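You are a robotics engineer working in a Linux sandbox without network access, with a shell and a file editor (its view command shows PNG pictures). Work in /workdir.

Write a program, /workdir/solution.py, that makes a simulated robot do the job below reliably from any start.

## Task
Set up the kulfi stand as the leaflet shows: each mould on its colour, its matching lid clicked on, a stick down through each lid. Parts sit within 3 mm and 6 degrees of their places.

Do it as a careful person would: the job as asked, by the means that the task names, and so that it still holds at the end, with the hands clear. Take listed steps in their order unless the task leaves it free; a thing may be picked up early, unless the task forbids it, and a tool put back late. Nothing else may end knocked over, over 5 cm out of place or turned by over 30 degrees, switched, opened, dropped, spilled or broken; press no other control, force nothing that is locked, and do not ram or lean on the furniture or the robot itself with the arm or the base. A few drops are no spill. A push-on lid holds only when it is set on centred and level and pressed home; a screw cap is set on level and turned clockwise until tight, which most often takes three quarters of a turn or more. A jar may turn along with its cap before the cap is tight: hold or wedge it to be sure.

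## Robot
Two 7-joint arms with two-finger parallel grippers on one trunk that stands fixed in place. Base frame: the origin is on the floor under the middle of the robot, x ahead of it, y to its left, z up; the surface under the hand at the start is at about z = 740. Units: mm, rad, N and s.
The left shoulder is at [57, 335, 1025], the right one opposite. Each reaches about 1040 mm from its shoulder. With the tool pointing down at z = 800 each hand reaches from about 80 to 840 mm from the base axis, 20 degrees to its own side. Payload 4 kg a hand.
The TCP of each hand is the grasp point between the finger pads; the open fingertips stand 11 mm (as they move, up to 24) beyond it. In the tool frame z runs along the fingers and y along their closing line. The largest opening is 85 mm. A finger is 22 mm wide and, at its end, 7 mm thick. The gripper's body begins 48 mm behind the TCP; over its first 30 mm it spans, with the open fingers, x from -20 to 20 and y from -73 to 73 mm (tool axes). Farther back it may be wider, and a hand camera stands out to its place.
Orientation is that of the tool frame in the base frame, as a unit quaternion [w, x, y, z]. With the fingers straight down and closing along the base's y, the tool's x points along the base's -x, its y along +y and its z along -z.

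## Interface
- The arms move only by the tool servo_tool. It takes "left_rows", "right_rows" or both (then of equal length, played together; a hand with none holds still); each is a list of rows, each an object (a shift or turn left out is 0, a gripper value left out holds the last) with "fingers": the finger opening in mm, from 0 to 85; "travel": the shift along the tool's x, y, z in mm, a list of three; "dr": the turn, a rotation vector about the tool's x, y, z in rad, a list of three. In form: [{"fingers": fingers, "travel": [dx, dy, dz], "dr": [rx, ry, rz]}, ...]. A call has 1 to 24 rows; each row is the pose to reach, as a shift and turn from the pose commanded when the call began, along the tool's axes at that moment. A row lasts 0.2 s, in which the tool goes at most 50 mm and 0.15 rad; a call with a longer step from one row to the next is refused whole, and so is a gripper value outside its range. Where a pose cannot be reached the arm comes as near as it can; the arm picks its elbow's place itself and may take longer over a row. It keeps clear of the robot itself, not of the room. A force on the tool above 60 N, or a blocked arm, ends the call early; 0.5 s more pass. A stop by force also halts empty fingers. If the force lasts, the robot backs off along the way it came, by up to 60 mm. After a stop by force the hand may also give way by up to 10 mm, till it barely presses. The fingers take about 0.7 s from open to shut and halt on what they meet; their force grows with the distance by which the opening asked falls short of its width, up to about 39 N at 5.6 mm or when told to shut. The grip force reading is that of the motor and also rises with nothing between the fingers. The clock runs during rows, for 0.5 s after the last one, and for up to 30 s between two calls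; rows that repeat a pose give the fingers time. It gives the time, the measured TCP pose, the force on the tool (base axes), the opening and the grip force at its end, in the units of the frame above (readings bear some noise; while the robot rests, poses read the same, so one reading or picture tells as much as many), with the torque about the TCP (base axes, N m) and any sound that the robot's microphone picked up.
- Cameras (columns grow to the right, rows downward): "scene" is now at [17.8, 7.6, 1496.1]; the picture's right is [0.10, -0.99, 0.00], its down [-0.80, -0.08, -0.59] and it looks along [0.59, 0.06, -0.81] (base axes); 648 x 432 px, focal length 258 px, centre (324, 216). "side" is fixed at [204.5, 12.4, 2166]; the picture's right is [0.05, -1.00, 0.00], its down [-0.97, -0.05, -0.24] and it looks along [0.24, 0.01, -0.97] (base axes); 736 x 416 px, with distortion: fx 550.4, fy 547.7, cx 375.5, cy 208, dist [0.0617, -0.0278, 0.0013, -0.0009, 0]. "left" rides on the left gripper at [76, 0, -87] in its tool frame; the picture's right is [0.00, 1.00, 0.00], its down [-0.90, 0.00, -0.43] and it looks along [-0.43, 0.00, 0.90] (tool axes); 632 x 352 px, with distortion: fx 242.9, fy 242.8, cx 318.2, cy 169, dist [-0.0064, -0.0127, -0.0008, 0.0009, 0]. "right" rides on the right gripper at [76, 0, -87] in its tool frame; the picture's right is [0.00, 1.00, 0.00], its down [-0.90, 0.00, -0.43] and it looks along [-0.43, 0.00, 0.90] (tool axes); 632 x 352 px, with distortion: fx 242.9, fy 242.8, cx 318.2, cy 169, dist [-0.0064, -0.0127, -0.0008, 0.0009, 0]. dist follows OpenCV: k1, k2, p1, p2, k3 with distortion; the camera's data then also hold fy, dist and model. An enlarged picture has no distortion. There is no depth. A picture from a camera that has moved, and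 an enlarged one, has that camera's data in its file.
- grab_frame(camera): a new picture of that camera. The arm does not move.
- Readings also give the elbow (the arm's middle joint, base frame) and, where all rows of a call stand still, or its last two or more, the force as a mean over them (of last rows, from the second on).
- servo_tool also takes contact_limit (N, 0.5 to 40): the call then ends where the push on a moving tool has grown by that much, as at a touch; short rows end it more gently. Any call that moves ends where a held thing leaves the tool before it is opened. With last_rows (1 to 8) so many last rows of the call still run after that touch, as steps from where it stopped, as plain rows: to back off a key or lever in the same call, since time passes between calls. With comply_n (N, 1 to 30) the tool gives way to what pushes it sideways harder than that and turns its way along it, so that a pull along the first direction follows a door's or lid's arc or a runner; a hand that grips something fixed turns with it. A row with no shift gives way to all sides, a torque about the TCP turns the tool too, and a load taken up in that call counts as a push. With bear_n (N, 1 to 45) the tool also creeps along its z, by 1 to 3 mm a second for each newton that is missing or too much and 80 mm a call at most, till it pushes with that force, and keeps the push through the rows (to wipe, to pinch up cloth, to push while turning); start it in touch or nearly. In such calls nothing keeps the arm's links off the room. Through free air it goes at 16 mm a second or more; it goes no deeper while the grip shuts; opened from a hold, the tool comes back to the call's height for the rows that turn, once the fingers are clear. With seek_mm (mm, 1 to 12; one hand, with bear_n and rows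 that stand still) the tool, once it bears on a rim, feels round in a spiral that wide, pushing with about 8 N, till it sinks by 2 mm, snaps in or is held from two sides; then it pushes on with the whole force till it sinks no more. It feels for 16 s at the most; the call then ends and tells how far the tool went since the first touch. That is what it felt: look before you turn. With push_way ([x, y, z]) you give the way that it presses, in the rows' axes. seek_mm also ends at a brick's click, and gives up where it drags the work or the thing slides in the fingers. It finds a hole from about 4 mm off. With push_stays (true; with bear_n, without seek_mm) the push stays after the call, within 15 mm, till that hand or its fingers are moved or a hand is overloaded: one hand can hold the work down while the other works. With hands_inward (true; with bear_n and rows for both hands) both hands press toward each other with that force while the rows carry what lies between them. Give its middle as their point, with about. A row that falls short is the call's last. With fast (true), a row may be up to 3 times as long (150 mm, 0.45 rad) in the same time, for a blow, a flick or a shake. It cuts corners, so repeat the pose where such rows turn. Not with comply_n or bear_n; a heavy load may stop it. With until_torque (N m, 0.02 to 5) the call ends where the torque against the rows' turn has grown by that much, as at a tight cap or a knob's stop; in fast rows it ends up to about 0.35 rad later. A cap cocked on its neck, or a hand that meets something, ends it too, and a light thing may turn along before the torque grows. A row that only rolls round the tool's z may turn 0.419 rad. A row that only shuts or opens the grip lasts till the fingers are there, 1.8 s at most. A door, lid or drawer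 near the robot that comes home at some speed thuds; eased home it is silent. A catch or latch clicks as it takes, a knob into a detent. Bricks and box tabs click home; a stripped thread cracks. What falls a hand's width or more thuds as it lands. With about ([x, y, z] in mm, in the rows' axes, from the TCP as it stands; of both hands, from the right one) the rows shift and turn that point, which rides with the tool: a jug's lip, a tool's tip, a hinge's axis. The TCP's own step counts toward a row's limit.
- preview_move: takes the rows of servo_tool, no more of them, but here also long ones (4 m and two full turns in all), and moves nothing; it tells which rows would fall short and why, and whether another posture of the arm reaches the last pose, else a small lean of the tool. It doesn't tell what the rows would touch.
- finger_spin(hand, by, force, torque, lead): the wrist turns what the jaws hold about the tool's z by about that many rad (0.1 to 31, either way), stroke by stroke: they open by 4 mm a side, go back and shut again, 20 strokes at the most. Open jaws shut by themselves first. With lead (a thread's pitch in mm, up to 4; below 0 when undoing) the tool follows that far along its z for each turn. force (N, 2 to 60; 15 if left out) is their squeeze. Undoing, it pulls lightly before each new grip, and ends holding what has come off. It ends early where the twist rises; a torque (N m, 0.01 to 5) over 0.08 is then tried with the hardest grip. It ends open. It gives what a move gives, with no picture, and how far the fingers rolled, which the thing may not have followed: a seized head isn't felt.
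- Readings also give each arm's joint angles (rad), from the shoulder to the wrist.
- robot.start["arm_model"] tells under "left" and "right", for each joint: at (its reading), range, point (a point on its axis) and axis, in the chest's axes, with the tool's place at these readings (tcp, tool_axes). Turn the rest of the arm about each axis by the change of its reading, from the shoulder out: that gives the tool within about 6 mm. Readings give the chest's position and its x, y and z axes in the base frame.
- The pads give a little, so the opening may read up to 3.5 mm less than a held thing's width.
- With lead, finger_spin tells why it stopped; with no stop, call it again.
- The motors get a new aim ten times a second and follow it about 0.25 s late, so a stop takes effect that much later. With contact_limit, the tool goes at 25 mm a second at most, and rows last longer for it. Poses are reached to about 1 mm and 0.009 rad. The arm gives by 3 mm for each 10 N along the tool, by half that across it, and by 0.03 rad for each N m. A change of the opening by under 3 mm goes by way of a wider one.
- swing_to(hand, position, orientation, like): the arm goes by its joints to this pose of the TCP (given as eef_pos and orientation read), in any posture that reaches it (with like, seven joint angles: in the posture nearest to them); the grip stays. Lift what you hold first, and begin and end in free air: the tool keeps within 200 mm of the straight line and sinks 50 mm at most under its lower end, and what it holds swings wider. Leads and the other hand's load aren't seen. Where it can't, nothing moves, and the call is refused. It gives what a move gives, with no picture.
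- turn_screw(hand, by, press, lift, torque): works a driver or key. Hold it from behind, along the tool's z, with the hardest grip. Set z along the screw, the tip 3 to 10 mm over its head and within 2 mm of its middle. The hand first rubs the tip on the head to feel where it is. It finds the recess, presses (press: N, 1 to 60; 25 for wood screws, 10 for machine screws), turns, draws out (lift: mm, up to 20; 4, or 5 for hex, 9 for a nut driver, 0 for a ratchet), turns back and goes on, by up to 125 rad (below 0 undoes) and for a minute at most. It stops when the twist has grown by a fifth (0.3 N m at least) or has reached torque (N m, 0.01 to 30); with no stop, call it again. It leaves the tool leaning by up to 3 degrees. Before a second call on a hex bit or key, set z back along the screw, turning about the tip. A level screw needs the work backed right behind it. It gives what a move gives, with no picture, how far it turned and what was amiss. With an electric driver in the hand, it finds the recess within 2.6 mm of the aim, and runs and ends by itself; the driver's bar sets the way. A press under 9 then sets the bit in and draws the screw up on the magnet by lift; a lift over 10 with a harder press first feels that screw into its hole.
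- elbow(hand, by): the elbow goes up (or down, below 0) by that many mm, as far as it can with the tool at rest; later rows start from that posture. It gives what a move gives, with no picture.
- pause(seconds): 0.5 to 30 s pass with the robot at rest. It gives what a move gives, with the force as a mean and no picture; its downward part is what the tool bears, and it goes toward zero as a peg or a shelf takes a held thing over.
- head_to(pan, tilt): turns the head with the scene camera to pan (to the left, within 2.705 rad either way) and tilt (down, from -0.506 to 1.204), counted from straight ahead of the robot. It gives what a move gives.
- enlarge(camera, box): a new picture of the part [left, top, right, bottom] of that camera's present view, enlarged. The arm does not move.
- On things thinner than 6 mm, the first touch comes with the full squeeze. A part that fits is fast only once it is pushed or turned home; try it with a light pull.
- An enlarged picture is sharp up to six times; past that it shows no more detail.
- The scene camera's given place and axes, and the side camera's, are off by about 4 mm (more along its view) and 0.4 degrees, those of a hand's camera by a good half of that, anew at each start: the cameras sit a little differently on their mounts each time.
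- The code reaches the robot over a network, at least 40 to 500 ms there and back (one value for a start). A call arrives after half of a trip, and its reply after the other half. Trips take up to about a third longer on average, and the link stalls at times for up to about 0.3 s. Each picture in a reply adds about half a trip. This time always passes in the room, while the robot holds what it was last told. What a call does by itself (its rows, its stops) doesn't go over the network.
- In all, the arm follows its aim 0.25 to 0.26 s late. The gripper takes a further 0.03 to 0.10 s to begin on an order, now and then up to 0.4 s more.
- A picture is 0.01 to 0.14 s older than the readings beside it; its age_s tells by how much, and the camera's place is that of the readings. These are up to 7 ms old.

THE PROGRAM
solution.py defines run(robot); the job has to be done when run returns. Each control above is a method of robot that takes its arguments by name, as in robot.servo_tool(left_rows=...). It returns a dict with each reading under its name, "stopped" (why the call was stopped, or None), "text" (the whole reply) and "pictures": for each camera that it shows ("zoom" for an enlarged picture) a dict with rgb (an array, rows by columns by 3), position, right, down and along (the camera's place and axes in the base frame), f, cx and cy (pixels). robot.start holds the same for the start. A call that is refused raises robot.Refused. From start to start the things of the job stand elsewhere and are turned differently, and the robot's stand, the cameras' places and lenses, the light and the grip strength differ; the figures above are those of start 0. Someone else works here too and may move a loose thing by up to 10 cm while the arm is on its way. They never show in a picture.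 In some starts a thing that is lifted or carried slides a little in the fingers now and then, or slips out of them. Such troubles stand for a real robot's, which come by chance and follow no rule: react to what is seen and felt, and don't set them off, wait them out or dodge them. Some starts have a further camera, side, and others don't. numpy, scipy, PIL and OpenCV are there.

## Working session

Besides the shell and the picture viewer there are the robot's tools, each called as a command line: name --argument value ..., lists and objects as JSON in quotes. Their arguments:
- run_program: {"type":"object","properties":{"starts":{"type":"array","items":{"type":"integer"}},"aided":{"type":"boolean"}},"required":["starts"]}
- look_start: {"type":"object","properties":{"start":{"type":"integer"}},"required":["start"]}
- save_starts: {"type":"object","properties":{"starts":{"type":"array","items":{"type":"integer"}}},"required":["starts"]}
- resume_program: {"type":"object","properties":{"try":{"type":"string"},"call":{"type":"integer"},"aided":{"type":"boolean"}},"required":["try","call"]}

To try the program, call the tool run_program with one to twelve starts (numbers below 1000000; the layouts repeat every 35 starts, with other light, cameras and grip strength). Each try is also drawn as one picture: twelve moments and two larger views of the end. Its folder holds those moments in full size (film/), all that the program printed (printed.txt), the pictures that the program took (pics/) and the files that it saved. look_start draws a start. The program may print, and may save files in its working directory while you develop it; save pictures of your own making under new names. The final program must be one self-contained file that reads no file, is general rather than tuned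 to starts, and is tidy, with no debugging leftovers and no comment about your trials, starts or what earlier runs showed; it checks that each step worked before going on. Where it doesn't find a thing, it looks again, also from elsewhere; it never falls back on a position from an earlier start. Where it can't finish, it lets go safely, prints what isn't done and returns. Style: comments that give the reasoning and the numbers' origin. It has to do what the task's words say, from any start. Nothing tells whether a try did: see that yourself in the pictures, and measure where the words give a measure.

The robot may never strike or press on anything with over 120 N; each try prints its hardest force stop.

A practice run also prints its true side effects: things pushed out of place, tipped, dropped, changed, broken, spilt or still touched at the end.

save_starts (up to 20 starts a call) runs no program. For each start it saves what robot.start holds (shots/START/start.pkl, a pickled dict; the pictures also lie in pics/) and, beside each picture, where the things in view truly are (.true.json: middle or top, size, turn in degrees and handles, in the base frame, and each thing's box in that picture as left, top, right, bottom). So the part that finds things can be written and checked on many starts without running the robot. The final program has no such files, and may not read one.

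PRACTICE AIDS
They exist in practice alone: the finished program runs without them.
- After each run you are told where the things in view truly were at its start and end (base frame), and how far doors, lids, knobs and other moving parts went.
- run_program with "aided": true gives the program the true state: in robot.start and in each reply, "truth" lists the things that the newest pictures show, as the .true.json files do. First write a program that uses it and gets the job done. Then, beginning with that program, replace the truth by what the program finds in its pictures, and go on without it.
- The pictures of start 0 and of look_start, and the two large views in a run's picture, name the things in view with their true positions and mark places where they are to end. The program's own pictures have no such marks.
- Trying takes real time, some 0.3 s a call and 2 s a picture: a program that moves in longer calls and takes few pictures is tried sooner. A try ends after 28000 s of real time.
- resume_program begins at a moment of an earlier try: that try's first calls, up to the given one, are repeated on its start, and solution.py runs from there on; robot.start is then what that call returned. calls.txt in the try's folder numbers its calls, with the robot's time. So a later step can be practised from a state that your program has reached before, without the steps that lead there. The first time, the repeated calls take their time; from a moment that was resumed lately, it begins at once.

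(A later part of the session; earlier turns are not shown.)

```bash
cd /workdir/dev; cat p5_plan.py
```

```text
# ---------------------------------------------------------------------------
# Choosing a grip
# ---------------------------------------------------------------------------

def sprinkle(blocks, spacing):
    """The corners of blocks, and points about `spacing` apart on their edges and diagonals."""
    points = []
    for block in blocks:
        t = np.linspace(0, 1, int(np.ptp(block, axis=0).max() / spacing) + 2)[:, None, None, None]
        points.append((block[:, None] * t + block[None] * (1 - t)).reshape(-1, 3))
    points = np.concatenate(points)
    return np.concatenate(blocks + [points[np.unique((points / spacing).round(), axis=0, return_index=True)[1]]])


@lru_cache(maxsize=None)
def hand_points(narrow, wide):
    """Points of the fingers, and of the rest of the hand, as it opens from narrow to wide."""
    fingers = [block for width in np.linspace(narrow, wide, 3) for block in finger_blocks(width)]
    return sprinkle(fingers, 4), sprinkle(link_blocks(narrow) + link_blocks(wide) + [PALM] + WRIST_BLOCKS, 12)


class Handling:
    """How a kind of part is gripped and set in. Every part is gripped across its z axis.

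    width      between the fingers
    grip_at    height on the part of the point that is gripped
    depths     how far the fingertips may reach beyond that point, the best first
    shifts     how far that point may lie off the middle of the pads
    leans      angles (degrees) between part and fingers; above 0 its foot is toward the hand camera
    spins      number of turns about its axis that leave the part the same
    sight      the hand camera's distance for a close look
    entry      the rise above its seat at which it is clear of the stand
    aside      how far from its seat it waits, so that the camera sees both
    proud      it has gone in when it stops at most this far above its seat"""
    shifts, spins = (0,), 36

    def __init__(self):
        self.opening, self.release = self.width + 16, self.width + 10
        self.holds = sorted(self.ways_to_hold(), key=lambda hold: hold[0])

    def hold(self, lean, grip_at, shift, depth):
        """The part's pose in the tool's frame."""
        R = turn([0, np.radians(lean), 0]) @ pointing_down(0)
        return Pose(np.array([shift, 0, tip_depth(self.width) - depth]) - R @ (grip_at * UP), R)

    def ways_to_hold(self):
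        """(cost, hold) for each."""
        for lean, (rank, depth), shift in itertools.product(self.leans, enumerate(self.depths), self.shifts):
            # Leaning away from the camera, a long part hides behind the fingers.
            cost = 0.04 * abs(lean) + 0.04 * max(0, -lean - 8) + 0.4 * rank + 0.05 * abs(shift)
            yield cost, self.hold(lean, self.grip_at, shift, depth)

    def twins(self, pose):
        """Poses in which the part is just as it is in this one, besides those spun about its axis."""
        return [pose]


class HolderHandling(Handling):
    width, grip_at, depths, leans = 2 * HOLDER_W, 0.0, (2.2, 1.0), (0, 5, -5, 15, -15, 25, -25)
    shifts, spins = (0, 30, -30), 2
    sight, entry, aside, proud = 300.0, PIN_TOP - POST_H + 4, 85.0, 3.0


class MouldHandling(Handling):
    """By the straight band at its mouth: the cone below would squeeze out of the fingers."""
    width, grip_at, depths = 2 * MOULD_R, (MOULD_CONE_H + MOULD_H) / 2, (14, 9, 4)
    leans = (*range(-30, 66, 5), 80, 95, 110, 125, 140, 180)
    sight, entry, aside, proud = 215.0, POST_H + 2 * HOLDER_T + 6, 0.0, 2.5


class LidHandling(Handling):
    width, grip_at, depths = 2 * LID_R, LID_H / 2, (4.2, 3, 1.5, 0, -1.5)
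    leans, shifts = (*range(-36, 37, 4), 45, 54, -45, -126, -135, -144, 135, 180), (0, 5, -5)
    sight, entry, aside, proud = 175.0, MOULD_H - LID_SEAT + 4, 52.0, 5.0


class StickHandling(Handling):
    """Once through the collar it can only go to the mould's floor, however far it may have slid in the fingers."""
    width, grip_at, depths, leans = 2 * STICK_R, STICK_LENGTH - 17, (13,), range(-12, 37, 4)
    sight, entry, aside, proud = 210.0, LID_SEAT + COLLAR_TOP - STICK_SEAT + 12, 70.0, 50.0

    def ways_to_hold(self):
        yield from super().ways_to_hold()
        # Of leaning fingers only the lowest corner gets down to a stick that lies on the table.
        for lean, grip_at, above in itertools.product((35, 40, 45, 50, 55, 60, 90), (124, 108, 68), (1.7, 6)):
            shift, depth = above * np.cos(np.radians(lean)) - 11, above * np.sin(np.radians(lean))
            cost = 2 + 0.04 * abs(lean - 45) + 0.02 * (124 - grip_at) - 0.1 * above
            yield cost, self.hold(lean, grip_at, shift, depth)

    def twins(self, pose):
        return [pose, tipped(pose, Stick.middle, np.pi * pose.R[:, 0])]


HANDLINGS = {Holder: HolderHandling(), Mould: MouldHandling(), Lid: LidHandling(), Stick: StickHandling()}


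def handling_of(part):
    return HANDLINGS[type(part.shape)]


def best_tool_pose(arm, handling, hold, pose, rise, opening, relief, like=None, spare=True):
    """Of the tool poses that have the held part at this pose, the one with the most room.

    It must be in reach there and `rise` mm higher. A plan keeps something to `spare`, since the part
    will sit a little otherwise in the fingers. Gives (cost, tool pose); (inf, None) if there is none."""
    spun = pose.R @ turn(np.arange(handling.spins)[:, None] * TAU / handling.spins * UP)
    tool = hold.inverse()
    R, p = spun @ tool.R, pose.p + spun @ tool.p
    # Fingers that close on a slope sweep sideways as they come down.
    usable = (R[:, 2, 2] < -0.35) & (abs(R[:, 2, 1]) < 0.6)
    usable &= arm.reaches(p, R, spare) & arm.reaches(p + rise * UP, R, spare)
    if not usable.any():
        return np.inf, None
    R, p = R[usable], p[usable]
    fingers, body = (points @ R.transpose(0, 2, 1) + p[:, None] for points in hand_points(handling.width, opening))

    def room(points, margin):
        return (points[..., 2] - relief.under(points, margin)).min(1)

    stretch, _, _, roll = arm.posture(p, R)
    cost = (0.01 * np.maximum(stretch - 650, 0) + 0.3 * (roll / np.pi - 1) ** 2 + 5 * abs(R[:, 2, 1])
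            + sum(1.0 * (room(fingers, margin) < 1.2) for margin in (4, 8, 14))
            + sum(0.7 * (room(body, margin) < 10) for margin in (16, 30)))
    if like is not None:
        cost += 0.25 * np.arccos(np.clip((np.einsum("ij,nij->n", like, R) - 1) / 2, -1, 1))
    cramped = (room(fingers, 2) < 1.2) | (room(body, 8) < 6)
    cost[cramped] += np.inf if spare else 3
    cost[(room(fingers, 0) < -1) | (room(body, 4) < 3)] = np.inf
    k = cost.argmin()
    return (cost[k], Pose(p[k], R[k])) if np.isfinite(cost[k]) else (np.inf, None)


class Grip:
    """An arm's hold on a part: `hold` is the part's pose in the tool's frame, `pick` the tool's pose
    as it grips. The part goes to its seat, or to the `wayside` pose on the table to be gripped anew."""

    def __init__(self, arm, part, hold, pick, cost):
        self.arm, self.part, self.hold, self.pick, self.cost = arm, part, hold, pick, cost
        self.handling, self.wayside, self.troubles = handling_of(part), None, 0


def relief_for(scene, part):
    """What the hand must keep off with this part in its seat. The fingers pass close by a lid's own mould."""
    return scene.relief([part, part.base] if part in scene.lids else [part])


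def rise_to_free(part, pose, relief):
    """How far a part has to rise to be out of whatever it stands in."""
    return max(15.0, relief.lift(pose(sprinkle(part.shape.blocks, 6)), 2) + 8)


def grips_on(scene, arms, part, pose, present=None, bound=lambda: np.inf):
    """The grips that can take a part from this pose, as long as they may cost less than bound().

    present: the arm that is over the part already, and is therefore preferred as it stands."""
    handling = handling_of(part)
    at_home = np.linalg.norm(pose.p - scene.home(part).p) < 15
    relief = relief_for(scene, part) if at_home else scene.relief([part])
    rise = rise_to_free(part, pose, relief)
    for own_cost, hold in handling.holds:
        if own_cost >= bound():
            return
        for arm, twin in itertools.product(arms, handling.twins(pose)):
            cost, pick = best_tool_pose(arm, handling, hold, twin, rise + 10, handling.opening, relief,
                                        arm.aim.R if arm is present else None)
            if pick:
                yield Grip(arm, part, hold, pick, own_cost + cost + 1.5 * (present not in (None, arm)))


def plan_direct(scene, arms, part, pose, present=None):
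    """The best grip that both takes the part from this pose and sets it in its seat, or None."""
    handling, relief, best = handling_of(part), relief_for(scene, part), None
    for grip in grips_on(scene, arms, part, pose, present, lambda: best.cost if best else np.inf):
        grip.cost += best_tool_pose(grip.arm, handling, grip.hold, scene.home(part), handling.entry + 8,
                                    handling.release, relief)[0]
        if grip.cost < (best.cost if best else np.inf):
            best = grip
    return best


def free_spots(relief, near):
    """A few places on bare table, well within its edges and the arms' reach, the roomiest first."""
    spots = lattice((390, 720), (-450, 450), (0, 0), 30)
    room = relief.elbow_room(spots)
    cost = 0.08 * np.linalg.norm((spots - near)[:, :2], axis=1) - np.minimum(room, 130)
    chosen = []
    for k in np.argsort(cost):
        if len(chosen) < 5 and all(np.linalg.norm(spots[k] - spot) > 130 for spot, _ in chosen):
            chosen.append((spots[k], room[k]))
    return chosen


def plan_detour(scene, arms, grips, onward=True):
    """Picks one of these grips on a part, and a pose on the table in which it can put the part down.

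    onward: a direct grip must be possible from there. Gives the grip, or None."""
    part, handling = grips[0].part, grips[0].handling
    relief, size = scene.relief([part]), np.linalg.norm(part.shape.body - part.shape.middle, axis=1).max()
    for spot, room in free_spots(relief, part.middle):
        options = []
        for rest in scene.rests(part, TABLE, 12):
            pose = rest.shifted(spot - rest(part.shape.middle) * [1, 1, 0])
            if room < size + 10 and relief.lift(pose(sprinkle(part.shape.blocks, 6)), 14) > 4:
                continue
            costs = [grip.cost + best_tool_pose(grip.arm, handling, grip.hold, pose, 45, handling.release, relief,
                                                spare=onward)[0] for grip in grips]
            if np.isfinite(min(costs)):
                options.append((min(costs) + 2 * (pose.tilt > 0), grips[np.argmin(costs)], pose))
        plans = []
        for cost, grip, pose in sorted(options, key=lambda option: option[0]):
            after = plan_direct(scene, arms, part, pose) if onward else grip
            if after:
                plans.append((cost + after.cost, grip, pose))
            if len(plans) == 4:
                break
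        if plans:
            _, grip, pose = min(plans, key=lambda plan: plan[0])
            grip.wayside = pose
            return grip
    return None


def plan_grip(scene, arms, part, present=None):
    """A grip that takes the part to its seat or, failing that, to a better place to start from. Or None."""
    grip = plan_direct(scene, arms, part, part.pose, present)
    if grip:
        return grip
    grips = sorted(grips_on(scene, arms, part, part.pose, present), key=lambda grip: grip.cost)
    # The cheapest grip for each arm and lean; the others differ only in where the pads touch.
    varied = {}
    for grip in grips:
        varied.setdefault((grip.arm, *grip.hold.axis.round(2)), grip)
    return plan_detour(scene, arms, list(varied.values())[:14]) if varied else None
```

```bash
cd /workdir/dev; sed -n 1,300p p6_job.py
```

```text
# ---------------------------------------------------------------------------
# Moving about
# ---------------------------------------------------------------------------

CARRY_OVER = TABLE + BOARD_T + MOULD_H + 15   # clears a mould wherever someone may have put it
SIDES = (1.4, 4.8)   # rolls of the last joint from which a hand camera looks left and right


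class Mover:
    def __init__(self, robot):
        self.rig, self.scene = Rig(robot), Scene()
        self.arms = list(self.rig.arms.values())
        self.held = None   # the Grip on the part that is in a hand

    def points_of(self, arm, opening=None):
        """Points of the hand and of what it holds, in the tool's frame."""
        widths = sorted(round(width) for width in (arm.width, opening or arm.width))
        points = list(hand_points(*widths))
        if self.held and self.held.arm is arm:
            points.append(self.held.hold(sprinkle(self.held.part.shape.blocks, 6)))
        return np.concatenate(points)

    def obstacles(self):
        return self.scene.relief([self.held.part] if self.held else [])

    def clear_of_things(self, arm, pose, opening=None, gap=8):
        """The pose, raised until hand and load are above everything, and leaned into reach."""
        points, relief = self.points_of(arm, opening), self.obstacles()
        for _ in range(4):
            pose = arm.within_reach(pose)
            pose = pose.raised(max(0.0, relief.lift(pose(points), gap) + gap))
        return pose

    def travel(self, arm, goal, opening=None):
        """Up as far as things call for, across, and straight down."""
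        points, relief, start = self.points_of(arm, opening), self.obstacles(), arm.aim
        far = (np.linalg.norm((goal.p - start.p)[:2]) > 100
               or np.linalg.norm(rotvec_of(start.R.T @ goal.R)) > 0.6)
        # Fast moves cut corners and lag, so long ones get more room.
        margin, gap, floor = (24, 18, CARRY_OVER) if far else (6, 3, TABLE)
        height = 0.0
        for _ in range(4):
            up, over = (arm.within_reach(end.raised(height - end.p[2])) if height > end.p[2] + 0.5 else end
                        for end in (start, goal))
            for pose in [up] + arm.path(up, over, 15):
                short = max(relief.lift(pose(points), margin) + gap, floor - pose(points)[:, 2].min())
                if short > 0:
                    height = max(height, pose.p[2] + short + 1)
        if up is not start:
            arm.go(up)
        arm.go(over, fingers=opening)
        if over is not goal:
            arm.go(goal, step=30)

    def park(self, arm):
        if not arm.is_at(arm.rest):
            self.travel(arm, arm.rest)

    def give_way_to(self, arm):
        """Only one arm is over the table at a time."""
        for other in self.arms:
            if other is not arm:
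                self.park(other)

    def face(self, arm, point, R, distance):
        """Brings the hand camera this far from a point, looking straight at it, with about these tool axes."""
        opening = None if self.held and self.held.arm is arm else 85
        ahead = self.rig.mounts[arm.name](distance * UP)
        for _ in range(3):
            pose = arm.within_reach(Pose(point - R @ ahead, R))
            R = pose.R
        self.give_way_to(arm)
        self.travel(arm, self.clear_of_things(arm, pose, opening, 14), opening)

    def face_from(self, arm, point, roll, distance, lean=0.0):
        """As face(), with the last joint at about this roll, and the fingers leaning away from the robot."""
        outward = unit((point - arm.shoulder) * [1, 1, 0])
        R = turn(lean * np.cross(outward, UP)) @ pointing_down(np.arctan2(outward[1], outward[0]) + roll)
        self.face(arm, point, R, distance)

    def nearest_arm(self, point):
        return min(self.arms, key=lambda arm: np.linalg.norm(point - arm.shoulder))


# ---------------------------------------------------------------------------
# Looking
# ---------------------------------------------------------------------------

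class Observer(Mover):
    def overview(self):
        """The scene camera's whole picture and three enlarged parts, with the arms out of the way."""
        for arm in self.arms:
            self.park(arm)
        views = [self.rig.shoot("scene")]
        if views[0].camera.table is None:
            views[0].learn_table()
        return views + [self.rig.shoot("scene", box((580,), (y - 340, y + 340), (TABLE,))) for y in (-300, 0, 300)]

    def look_from_both_sides(self, spot, distance, radius, arm=None):
        """Two close-ups of what is within the radius of a spot, some 50 degrees apart."""
        arm, views = arm or self.nearest_arm(spot), []
        roll = arm.posture(arm.aim.p, arm.aim.R)[3]
        for side in sorted(SIDES, key=lambda side: abs(side - roll)):
            self.face_from(arm, spot, side, distance)
            views.append(self.rig.shoot(arm.name, lathe((-25, radius), (25, radius), n=12, at=spot)))
        if views[0].camera.table is None:
            views[0].learn_table()
        return views

    def survey(self, views=None):
        """Finds all that is loose and rests plainly; the scene camera is too far away to judge the rest."""
        scene = self.scene
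        loose = [thing for thing in scene.things if not thing.done and not thing.clicked
                 and scene.rests_plainly(thing) and not (self.held and thing is self.held.part)]
        for thing in scene.survey(views or self.overview(), loose):
            if thing in scene.parts and thing.pose:
                thing.lose()

    def search(self, thing):
        """Looks with a hand camera: where the thing seems to be, where it went astray, and then all over."""
        scene, radius, visited = self.scene, 190, []
        spots = [thing.pose and thing.middle, thing.astray, scene.stand.pose and scene.stand.middle]
        sweep = [[x, y, 0] for k, y in enumerate((-480, -160, 160, 480)) for x in (400, 700)[::(-1) ** k]]
        for spot in [np.array([*spot[:2], TABLE + 40]) for spot in spots + sweep if spot is not None]:
            if any(np.linalg.norm(spot - other) < 60 for other in visited):
                continue
            visited.append(spot)
            spot[:2] = np.clip(spot[:2], (330, -560), (780, 560))   # where the hands get to
            views = self.look_from_both_sides(spot, 330, radius)
            if thing in scene.parts:
                pose = scene.locate_freely(thing, views, spot, radius)
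            else:
                pose = scene.locate(thing, views, [other for other in scene.things if other.pose and other is not thing])
            if pose:
                thing.pose, thing.astray = pose, None
                if thing in scene.sticks and scene.rests_plainly(thing):
                    thing.pose = scene.grounded(thing, pose)
                return
        thing.misses += 1
        raise Trouble(f"the {thing.name} is not to be seen")

    def calibrate(self, arm):
        """A camera's mounting error turns with the hand and the stand doesn't: opposite views part the two.
        Near and far views part the error's shift from its turn."""
        scene, camera, views = self.scene, self.rig.cameras[arm.name], []
        stations = [(SIDES[0], 290, 0), (SIDES[0], 165, 0), (np.pi, 280, 0.45), (SIDES[1], 165, 0), (SIDES[1], 290, 0)]
        for station in stations[::arm.side]:
            self.face_from(arm, scene.stand.pose.p, *station)
            views.append(self.rig.shoot(arm.name, scene.stand.pose(lathe((0, 165), n=16))))
        views[0].learn_table()
        camera.error = np.zeros(6)
        found = scene.measure(scene.stand, scene.stand.pose, views, (9, 6, 4, 2, 1, 1), FLAT,
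                              calibrate=(camera, (3, 3, 3, 0.006, 0.006, 0.006)))   # as the cameras are specified
        if found.support < 0.75:
            raise Trouble(f"the {arm.name} camera does not see the stand where it was")
        return found.pose

    def prepare(self):
        """Finds the things and learns the cameras' errors from the stand."""
        scene = self.scene
        views = self.overview()
        self.survey(views)
        for thing in [scene.stand] + scene.boards:
            if not thing.pose and not thing.misses:
                self.search(thing)
        if not scene.stand.pose:
            self.search(scene.stand)
        scene.stand.pose = first = self.calibrate(self.arms[1])
        second = self.calibrate(self.arms[0])
        scene.stand.pose = level((first.p + second.p) / 2, first.yaw + wrap(second.yaw - first.yaw) / 2)
        # The stand's place is now known better than the scene camera's own.
        scene.measure(scene.stand, scene.stand.pose, views[1:], (9, 6, 4, 2.5, 2), (0.3, 0.3, 0.01, 1e-4, 1e-4, 0.002),
                      calibrate=(self.rig.cameras["scene"], (4, 4, 6, 0.007, 0.007, 0.007)))
        self.survey(views)

    def close_up(self, arm, points, margin=12):
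        return self.rig.shoot(arm.name, np.r_[points - margin, points + margin])

    def look_closely(self, arm, part, sure):
        """Measures a loose part, and what is near it, from the hand that is over it.

        sure: a search has just found it, which counts for more than one poor picture."""
        scene = self.scene
        wide = self.rig.shoot(arm.name)
        found = scene.measure_closely(part, [self.close_up(arm, part.body)])
        if found.good():
            part.pose = found.pose
        elif not sure:
            part.lose()
            raise Trouble(f"the {part.name} is not where it was")
        for other in scene.moulds + scene.lids:
            if (other is not part and other.pose and scene.rests_plainly(other)
                    and np.linalg.norm(other.middle - part.middle) < 130):
                found = scene.find_near(other, other.pose, [wide])
                if found.good():
                    other.pose = found.pose
        if part.tries <= 2 and scene.shows_stranger(wide, part.middle):
            raise Trouble(f"something new has come near the {part.name}")

    def last_look(self, arm, part, sure):
        """Just before the fingers come down: is it still there? Gives how far it is from where it was seen."""
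        found = self.scene.measure(part, part.pose, [self.close_up(arm, part.body)], Scene.FINE,
                                   (2, 2, 0.3, 0.01, 0.01, 0.01))
        if found.good():
            return (found.pose(part.shape.middle) - part.middle) * [1, 1, 0]
        if found.seen >= 20 and not sure:
            part.lose()
            raise Trouble(f"the {part.name} has been moved")
        return np.zeros(3)

    def follow_load(self):
        """Notes where the held part is now, or that the fingers have shut on nothing."""
        if self.held:
            arm, part = self.held.arm, self.held.part
            part.pose = arm.pose * self.held.hold
            if arm.width < 2.4:   # a stick, less what the pads give
                part.lose()
                self.held = None

    def measure_load(self):
        """The fingers centre a part between them; in their plane it may slide and pivot."""
        grip = self.held
        arm, part = grip.arm, grip.part
        self.follow_load()
        if not self.held:
            raise Trouble(f"the {part.name} has slipped out")
        view = self.close_up(arm, part.body)
        pads = arm.pose * Pose((tip_depth(arm.width) - 8) * UP)
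        fits = []
        for pivot in (0, 0.12, -0.12, 0.24, -0.24, 0.38, -0.38):
            guess = tipped(part.pose, part.pose.inverse()(pads.p), pivot * pads.R[:, 1])
            fits.append(self.scene.measure(part, guess, [view], Scene.FROM_NEAR, (2.5, 1, 2.5, 0.02, 0.12, 0.02), pads))
            if pivot == 0 and fits[0].support > 0.85:
                break
        found = max(fits, key=lambda f: f.good() * f.support * f.seen * f.fill)
        if not found.good():
            raise Trouble(f"the {part.name} does not sit in the fingers as it did")
        part.pose, grip.hold = found.pose, arm.pose.inverse() * found.pose

    def measure_stand(self, views):
        """The stand's pose as these pictures have it. The calibration knows better, unless it has moved since."""
        scene = self.scene
        found = scene.measure(scene.stand, scene.stand.pose, views, (6,) + Scene.FINE, (3, 3, 0.02, 1e-4, 1e-4, 0.015))
        if found.seen < 20:
            return scene.stand.pose
        if not found.good():
            raise Trouble("the stand is not where it was")
        ends = box((-SEATS[0], SEATS[0]), (0,), (0,))
        if found.seen >= 45 and abs(found.pose(ends) - scene.stand.pose(ends)).max() > (1.8, 0.9)[len(views) > 1]:
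            scene.move_stand(found.pose)
        return found.pose

    def seat_marks(self, part):
        """Points round what shows where the part goes: the mouth that takes it, or the stripes near by."""
        scene = self.scene
        if part in scene.lids + scene.sticks:
            return part.base.pose(circle(LID_R + 2, MOULD_H if part in scene.lids else LID_H, n=16))
        stripes = [x for x in SEATS if part is scene.holder or abs(x - part.seat.p[0]) < 70]
        return scene.stand.pose(box(np.add.outer(stripes, (-STRIPE_W, STRIPE_W)).ravel(), (-STRIPE_L, STRIPE_L), (0,)))

    def measure_seat(self, arm, part):
        """The pose that the part is to get: by the stand, or by the mouth of the part that takes it."""
        scene, base = self.scene, part.base
        view = self.close_up(arm, self.seat_marks(part))
        if part not in scene.lids + scene.sticks:
            seen = self.measure_stand([view]) * part.seat
            return seen if part is scene.holder else scene.home(part).shifted((seen.p - scene.home(part).p) / 3)
        found = scene.measure(base, base.pose, [view], Scene.FINE, (3, 3, 0.3, 0.015, 0.015, 0.1))
        if not found.good():
            raise Trouble(f"the {base.name} is not where it was")
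        base.pose, home = found.pose, scene.home(part)
        mouth_off = (base.pose((MOULD_H if part in scene.lids else LID_H) * UP) - home.p) * [1, 1, 0]
        # A lid draws its mould along, so it is aimed up to 0.8 mm nearer to where both belong.
        drawn = min(0.8, np.linalg.norm(mouth_off)) if part in scene.lids else 0
        return home.shifted(mouth_off - drawn * unit(mouth_off))

    def check(self, part, arm=None):
        """Looks whether a part sits in its place: at a glance from the arm that let it go, in doubt from two sides."""
        scene = self.scene
        home = scene.home(part)
        top = home(part.shape.body).mean(0)
        if arm:
            self.face(arm, top, arm.aim.R, handling_of(part).sight + 25)
            view = self.close_up(arm, home(part.shape.body))
            # From above, the height of a stick's top is uncertain by some 3 mm; the last inspection sees to that.
            part.done = scene.remeasure(part, [view]) and scene.is_home(part, 5 if part in scene.sticks else WELL_MM)
        if not part.done:
            views = self.look_from_both_sides(top, 250, 150 if part is scene.holder else 110, arm)
            self.measure_stand(views)
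            if not scene.remeasure(part, views) and not part.clicked:
                part.lose()
                raise Trouble(f"the {part.name} is not in its seat")
            part.done = scene.is_home(part, WELL_MM if part.tries < 3 and part not in scene.sticks else OFF_MM)

    def inspect(self):
        """Looks over the whole set, since later steps may have upset earlier ones."""
        scene = self.scene
        views = self.look_from_both_sides(scene.stand.pose(LID_SEAT * UP), 300, 140)
```

```bash
cd /workdir/dev; sed -n 300,600p p6_job.py; cat p9_dev.py
```

```text
        views = self.look_from_both_sides(scene.stand.pose(LID_SEAT * UP), 300, 140)
        self.measure_stand(views)
        for part in scene.parts:
            if scene.remeasure(part, views):
                part.done = scene.is_home(part)
            elif part in scene.sticks:
                part.done = False
                self.check(part)


# ---------------------------------------------------------------------------
# The job
# ---------------------------------------------------------------------------

PRESS_N = 19.0      # a lid clicks at 10 to 13 N; the fingers begin to slide on it at 24 N
TRIES = 9           # for each part
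# Shifts (x, y in mm, turn in rad) for further goes at a seat: one step of the arm's aim each way.
NUDGES = [(0, 0, 0), (0, 0, 0), (1, 0, 0), (-1, 0, 0), (0, 1, 0), (0, -1, 0), (0, 0, AIM_RAD), (0, 0, -AIM_RAD)]


class Job(Observer):
    # -- Picking up ----------------------------------------------------------

    def study(self, part, sure):
        """Looks at a part from near by, and plans the grip on what is seen."""
        sight, seen_by = handling_of(part).sight, None
        for _ in range(3):
            grip = plan_grip(self.scene, self.arms, part, seen_by)
            if seen_by and not grip:
                break
            if grip and grip.arm is seen_by:
                return grip
            seen_by = grip.arm if grip else self.nearest_arm(part.middle)
            if grip:
                self.face(seen_by, part.middle, grip.pick.R, sight)
            else:
                self.face_from(seen_by, part.middle, np.pi, sight)
            self.look_closely(seen_by, part, sure)
        raise Trouble(f"there is no way to grip the {part.name}")

    def take(self, grip, sure):
        """Comes straight down round a part and shuts the fingers on it."""
        arm, part, handling = grip.arm, grip.part, grip.handling
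        points = np.concatenate(hand_points(handling.width, handling.opening))
        above = max(10.0, self.scene.relief().lift(grip.pick(points), 8) + 6)
        self.travel(arm, arm.within_reach(grip.pick.raised(above + 8)), handling.opening)
        arm.go(grip.pick.raised(above))
        pick = grip.pick.shifted(self.last_look(arm, part, sure))
        arm.settle(pick.raised(above), np.zeros(3))
        # A lying stick leaves the fingertips no room to spare, so they feel for what it lies on.
        feel = 3.0 if part in self.scene.sticks and abs(part.pose.axis[2]) < 0.5 else 0.0
        if arm.sink(pick.p[2] - feel):
            if arm.pose.p[2] > pick.p[2] + 2.5:
                part.lose()
                raise Trouble(f"the fingers met something on their way to the {part.name}")
            if not feel:
                arm.go(arm.aim.raised(2))
        grip.hold = grip.hold.shifted((pick.p - arm.pose.p) @ pick.R * [1, 0, 1])
        arm.grip(0)
        if abs(arm.width - handling.width) > min(4.5, 0.6 * handling.width):   # the pads give by up to 3.5 mm
            arm.grip(min(85, max(handling.opening, arm.width + 10)))
            arm.go(arm.aim.raised(above), step=12)
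            part.lose()
            raise Trouble(f"the fingers closed badly on the {part.name}")
        self.held, part.socket = grip, None
        self.follow_load()

    def fetch(self, part, sure):
        grip = self.study(part, sure)
        self.take(grip, sure)
        grip.arm.go(grip.arm.aim.raised(rise_to_free(part, part.pose, self.obstacles())), step=10)

    # -- Setting down --------------------------------------------------------

    def tool_for(self, pose, rise, relief):
        """The tool pose that has the held part at this pose."""
        grip = self.held
        _, tool = best_tool_pose(grip.arm, grip.handling, grip.hold, pose, rise, grip.handling.release, relief,
                                 grip.arm.aim.R, spare=False)
        if not tool:
            grip.troubles = 2
            raise Trouble(f"the {grip.part.name} cannot be set down as it is held")
        return tool

    def vantage(self, goal):
        """Where to wait beside the goal: the camera is to see the seat, and the part with little behind it."""
        grip, relief = self.held, self.obstacles()
        arm, part, handling = grip.arm, grip.part, grip.handling
        marks = self.seat_marks(part)

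        def cost(pose):
            frame, load = self.rig.frame_at(arm, pose), pose * grip.hold
            frame.screen([load(part.shape.body)] + [pose(block) for block in screening_blocks(arm.width)], marks, 3)
            hidden = 1 - frame.sees(marks).mean()
            frame.screens = []
            behind = load.p + np.arange(0, 130, 10)[:, None] * unit(load.p - frame.eye)
            return 5 * hidden + (relief.under(behind, 24) - TABLE).mean() / 100 + pose.p[2] / 100

        return min((self.clear_of_things(arm, goal.raised(handling.entry + 8).shifted(shift))
                    for shift in circle(handling.aside, 0, n=12 if handling.aside else 1)), key=cost)

    def line_up(self):
        """Measures part and seat from one place, so that the errors of arm and camera cancel.
        Gives the tool pose that has the part in its seat."""
        arm, part, rise = self.held.arm, self.held.part, self.held.handling.entry + 3
        self.give_way_to(arm)
        self.travel(arm, self.vantage(self.tool_for(self.scene.home(part), rise, relief_for(self.scene, part))))
        self.measure_load()
        return self.tool_for(self.measure_seat(arm, part), rise, relief_for(self.scene, part))

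    def press_home(self, goal):
        """Presses the lid on, about 2 N at a time, until one step past its click.

        The arm gives sideways under the load and would tip the mould, so the aim steers against that."""
        arm, lid, start = self.held.arm, self.held.part, self.held.arm.aim
        for _ in range(14):
            clicked = lid.clicked
            drift = whole((arm.pose.p - goal.p) * [1, 1, 0], AIM_MM).clip(-1, 1)
            stop = arm.play([arm.aim.shifted(-drift - 1.5 * UP)] * 2)
            lid.clicked = "snap" in self.rig.heard or "click" in self.rig.heard
            if stop or clicked or arm.force[2] > PRESS_N:
                break
        arm.play([start.raised(-1.5)] * 2)
        return lid.clicked

    def deliver(self):
        """Sets the held part in its seat and lets go."""
        scene, grip = self.scene, self.held
        arm, part, handling = grip.arm, grip.part, grip.handling
        for x, y, spin in NUDGES:
            goal = self.line_up()
            # What one picture leaves open about a stick's tip lies along the camera's line of sight.
            nudge = pointing_down(lean_and_heading(goal.R)[1]) @ [x * (2.5 if part in scene.sticks else 1), y, 0]
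            goal = Pose(goal.p + nudge, turn(spin * UP) @ goal.R)
            above = goal.raised(handling.entry)
            self.travel(arm, above.raised(6))
            arm.go(above)
            arm.settle(above, grip.hold.p)
            self.rig.heard = ""
            arm.sink(goal.p[2] - (12 if part in scene.sticks else 3))
            if arm.pose.p[2] - goal.p[2] < handling.proud and (part not in scene.lids or self.press_home(goal)):
                return self.let_go()
            arm.go(arm.aim.raised(above.p[2] + 4 - arm.aim.p[2]), step=8)
        grip.troubles = 2
        raise Trouble(f"the {part.name} does not go into its seat")

    def lay_aside(self):
        """Puts the held part down on the table."""
        grip = self.held
        arm, goal = grip.arm, self.tool_for(grip.wayside, 40, self.obstacles())
        self.give_way_to(arm)
        self.travel(arm, goal.raised(40))
        arm.sink(goal.p[2] - 6)
        self.let_go()
        grip.part.astray = grip.part.middle   # it may yet roll or topple

    def let_go(self):
        arm, part, handling = self.held.arm, self.held.part, self.held.handling
        part.pose, self.held = arm.pose * self.held.hold, None
        arm.grip(handling.release)
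        fingers, _ = hand_points(handling.width, handling.release)
        arm.go(arm.aim.raised(max(10.0, part.body[:, 2].max() + 6 - arm.pose(fingers)[:, 2].min())), step=12)

    def recentre(self, part):
        """Slides a part that is down in its seat to the middle of it. Gives the arm, if one had to."""
        if self.scene.is_home(part, WELL_MM):
            return None
        grip = self.study(part, True)
        self.take(grip, True)
        try:
            grip.arm.settle(grip.arm.pose.shifted(-self.scene.offset(part) * [1, 1, 0]), np.zeros(3))
        finally:
            self.let_go()
        return grip.arm

    # -- The order of things -------------------------------------------------

    def next_part(self):
        """The easiest of the parts that the leaflet's order allows; None when there is none left to try."""
        scene = self.scene
        if self.held:
            return self.held.part if self.held.part.tries < TRIES + 3 else None
        todo = next((todo for todo in ([part for part in step if not part.done] for step in scene.steps) if todo), [])

        def difficulty(part):
            if not part.pose or part.astray is not None:
                return 40 * part.misses - 20   # it could be in the way anywhere
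            grip = plan_direct(scene, self.arms, part, part.pose)
            # A lying part takes a leaning hand, which has most room while the stand is still empty.
            return part.tries + (grip.cost if grip else 9) - 7 * (part.pose.tilt > np.pi / 4)

        return min((part for part in todo if part.tries < TRIES and part.misses < 2), key=difficulty, default=None)

    def attend_to(self, part):
        """Takes a part one stage on: to the table to be gripped anew, or to its seat."""
        scene = self.scene
        if not self.held:
            sure = not part.pose or part.astray is not None
            if sure:
                self.search(part)
            if part.clicked or (part not in scene.lids and scene.is_home(part, 5) and abs(scene.offset(part)[2]) < 2.5):
                return self.check(part, None if part in scene.sticks else self.recentre(part))
            self.fetch(part, sure)
        grip = self.held
        if grip.troubles >= 2:
            grip.troubles, grip.wayside = 0, None
            plan_detour(scene, self.arms, [grip]) or plan_detour(scene, self.arms, [grip], onward=False)
        if grip.wayside:
            return self.lay_aside()
        self.deliver()
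        self.check(part, grip.arm)

    def steady(self):
        """After a trouble: lets things come to rest, and takes stock of the arms and the load."""
        self.rig.call("pause", seconds=1.0)
        for arm in self.arms:
            if not arm.is_at(arm.aim):
                arm.aim = arm.pose
        if self.held and self.held.part.clicked:
            self.let_go()   # lifting it would pull its mould out
        self.follow_load()

    def work(self):
        """Each round begins with a fresh look at the table if the last one met with trouble."""
        for arm in self.arms:
            arm.take_rest_posture()
        self.rig.call("head_to", pan=0.0, tilt=0.9)
        prepared, inspections, troubles, troubled = False, 0, 0, False
        while troubles < (30 if prepared else 4):
            try:
                if troubled:
                    self.steady()
                    if prepared:
                        self.survey()
                    troubled = False
                if not prepared:
                    self.prepare()
                    prepared = True
                part = self.next_part()
                if part:
                    part.tries += 1
                    self.attend_to(part)
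                    continue
                if self.held or self.undone() or inspections == 3:
                    return
                inspections += 1
                self.inspect()
                if not self.undone():
                    return
            except Trouble as trouble:
                report(trouble)
                troubles, troubled = troubles + 1, True
                if self.held:
                    self.held.troubles += 1

    def undone(self):
        return [part.name for part in self.scene.parts if not part.done]

    def finish(self):
        """Puts down whatever is still held, and takes the hands away."""
        for attempt in range(5):
            try:
                self.steady()
                if self.held and attempt < 3 and plan_detour(self.scene, self.arms, [self.held], onward=False):
                    self.lay_aside()
                elif self.held:
                    self.held.arm.sink(TABLE)
                    self.let_go()
                for arm in self.arms:
                    self.park(arm)
                return
            except Trouble as trouble:
                report(trouble)


def report(trouble):
    text = str(trouble)
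    print(f"{text[0].upper()}{text[1:]}.")


def run(robot):
    job = Job(robot)
    try:
        job.work()
    except Trouble as trouble:
        report(trouble)
    finally:
        job.finish()
    print(f"Not done: {', '.join(job.undone())}." if job.undone() else "The kulfi stand is set up.")


# ======================= DEV ONLY =======================
import pickle, traceback, time
CHAOS = '@CHAOS@'
np.set_printoptions(precision=1, suppress=True, linewidth=200)
_LOG = open('log.txt', 'w'); _J = []; _SHOTS = []; _N = [0]
def _log(*a): print('[%d t%.0f]' % (_N[0], _J[0].rig.last.get('time_s', 0)), *a, file=_LOG, flush=True)
def _wrap(cls, name, after):
    f = getattr(cls, name)
    def g(self, *a, **k):
        r = f(self, *a, **k); after(self, r, *a, **k); return r
    setattr(cls, name, g)
def _true(name, p):
    T = _J[0].rig.last.get('truth') or []
    T = T.get('things', []) if isinstance(T, dict) else T
    key = 'bamboo' if 'stick' in name else name.split()[0] + (' kulfi' if 'mould' in name else ' mould lid') if ' ' in name else name
    T = [t for t in T if key in t['name']]
    return min(T, key=lambda t: np.linalg.norm(np.array(t['centre']) - p)) if T else None
def _centre(part, pose): return pose(10.5 * UP if isinstance(part.shape, Lid) else part.shape.middle)
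def _err(part, pose=None):
    pose = pose or part.pose
    t = pose and _true(part.name, _centre(part, pose))
    return ' ERR %s tilt %s' % (_centre(part, pose) - t['centre'], t['tilt']) if t else ''
def _called(self, r, control, **k):
    _N[0] += 1
    if r.get('heard') or (r.get('stopped') and 'as much as' not in r['stopped']): _log('  !!', control, r.get('stopped'), r.get('heard'), self.arms['left'].pose.p, self.arms['right'].pose.p)
_wrap(Rig, 'call', _called)
def _played(self, r, poses, *a, **k):
    if len(poses) == 2 and not k and abs(poses[0].p - poses[1].p).max() == 0 and self.force[2] > 2.5: _log('   press', self.pose.p, 'aim', self.aim.p, 'F', self.force)
    elif not r and not k and np.linalg.norm(self.pose.p - poses[-1].p) > 7: _log('   short', self.pose.p - poses[-1].p, np.degrees(rotvec_of(self.pose.R @ poses[-1].R.T)), 'rows', len(poses), 'post %.0f %.2f %.2f %.2f' % self.posture(self.pose.p, self.pose.R), self.reading('joint angles'))
_wrap(Arm, 'play', _played)
def _shot(self, v, name, around=None):
    v.n = _N[0]; v.name = name; v.fits = []; v.truth = self.last.get('truth')
    v.tool = self.arms[name].pose if name in self.arms else None
    _SHOTS.append(dict(n=v.n, name=name, hidden=cv2.imencode('.png', v.hidden)[1], fits=v.fits, table=v.camera.table, error=v.camera.error, truth=v.truth, tool=v.tool and (v.tool.p, v.tool.R), width=v.tool and self.arms[name].width,
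        scene=[t.pose and (t.pose.p, t.pose.R) for t in _J[0].scene.things]))
_wrap(Rig, 'shoot', _shot)
def _measured(self, r, thing, guess, views, *a, **k):
    for v in views: v.fits.append((thing.name, guess.p, guess.R, r.pose.p, r.pose.R, r.support, r.fill, v.camera.error.copy()))
    if views[0].name != 'scene':
        m = thing.shape.middle
        _log('    fit', views[0].n, thing.name, r.pose(m), 'd', r.pose(m) - guess(m), 'tilt %.1f sup %.2f fill %.2f n %d' % (np.degrees(r.pose.tilt), r.support, r.fill, r.seen))
_wrap(Scene, 'measure', _measured)
_wrap(Arm, 'sink', lambda self, r, z, **k: _log('  sink to %.1f at %.1f touched %s' % (z, self.pose.p[2], r), 'F', self.force))
_wrap(Arm, 'grip', lambda self, r, o: _log('  grip', o, '->', self.width, 'F', self.force))
_wrap(Arm, 'settle', lambda self, r, goal, point: _log('  settle err', self.pose(point) - goal(point), np.degrees(rotvec_of(self.pose.R @ goal.R.T))))
def _lean(h): return np.degrees(np.arctan2(-h.axis[0], -h.axis[2]))
_wrap(Job, 'press_home', lambda self, r, goal: _log('  pressed', r, self.held.arm.pose.p - goal.p, self.held.arm.force))
_wrap(Job, 'calibrate', lambda self, r, arm: _log('CALIB', arm.name, r.p, '%.2f' % np.degrees(r.yaw), self.rig.cameras[arm.name].error * [1, 1, 1, 57.3, 57.3, 57.3]))
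_wrap(Job, 'look_closely', lambda self, r, arm, part, sure: _log('  seen', part.name, part.middle, 'tilt %.0f' % np.degrees(part.pose.tilt), _err(part)))
_wrap(Job, 'search', lambda self, r, part: _log('FOUND', part.name, part.middle, 'tilt %.0f' % np.degrees(part.pose.tilt), _err(part)))
_wrap(Job, 'last_look', lambda self, r, *a: _log('  last look', r))
_wrap(Job, 'fetch', lambda self, r, part, sure: _log('FETCHED', part.name, self.held.arm.name, 'lean %.0f cost %.1f' % (_lean(self.held.hold), self.held.cost), self.held.hold(self.held.handling.grip_at * UP), 'wayside %s tilt %.0f' % (self.held.wayside.p, np.degrees(self.held.wayside.tilt)) if self.held.wayside else ''))
_wrap(Job, 'measure_load', lambda self, r: _log('  in hand', self.held.hold(self.held.handling.grip_at * UP), 'lean %.1f %.1f' % (_lean(self.held.hold), np.degrees(np.arcsin(-self.held.hold.axis[1]))), _err(self.held.part)))
_wrap(Scene, 'remeasure', lambda self, r, part, views: _log('JUDGED', len(views), part.name, r, self.offset(part), 'tilt %.1f' % np.degrees(part.pose.tilt), _err(part)))
_wrap(Scene, 'move_stand', lambda self, r, pose: _log('STAND MOVED', pose.p, '%.2f' % np.degrees(pose.yaw)))
_wrap(Scene, 'survey', lambda self, r, views, things: _log('SURVEY', views[0].n, 'missing', [t.name for t in r], [(t.name[:9], *t.middle.round().astype(int).tolist(), round(np.degrees(t.pose.tilt))) for t in things if t.pose and t not in r and t.socket is None]))
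_print = print
def print(*a, **k):
    _print(*a, **k)
    if 'file' not in k: _log('PRINT', *a)
_init = Job.__init__
def _i(self, robot):
    _J.append(self); _init(self, robot)
    self.rng = np.random.default_rng(int(abs(self.arms[0].pose.p[0] * 10 + self.arms[1].pose.p[1] * 1000))); self.dropped = set()
Job.__init__ = _i
# practice drops: CHAOS = "stick:0.5,lid:0.3"
_play = Arm.play
def _chaos(self, poses, fingers=None, **k):
    J = _J[0]; g = J.held
    if g and g.arm is self and not k and len(poses) >= 7 and np.linalg.norm((poses[-1].p - self.aim.p)[:2]) > 60 and g.part.name not in J.dropped:
        J.dropped.add(g.part.name)
        odds = dict(c.split(':') for c in CHAOS.split(',') if ':' in c)
        if J.rng.random() < float(odds.get(type(g.part.shape).__name__.lower(), 0)):
            n = J.rng.integers(1, min(len(poses), 22) - 1); rows = []
            for i, pose in enumerate(poses[:n + 2]):
                step = self.aim.inverse() * pose
                rows.append({"travel": step.p.tolist(), "dr": rotvec_of(step.R).tolist(), "fingers": 0.0 if i < n else min(85, g.handling.width + 14)})
            J.rig.call("servo_tool", **{f"{self.name}_rows": rows + rows[-1:] * 2}); self.aim = poses[n + 1]
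            _log('CHAOS drop', g.part.name, self.pose.p); self.grip(0)
            return 'chaos: the held thing left the tool'
    return _play(self, poses, fingers, **k)
Arm.play = _chaos
_run = run
def run(robot):
    t0 = time.time()
    try: _run(robot)
    finally:
        _print('calls', _N[0], 'pics', len(_SHOTS), 'real %.0f cpu %.0f' % (time.time() - t0, time.process_time()))
        pickle.dump(_SHOTS, open('fits.pkl', 'wb'))
```

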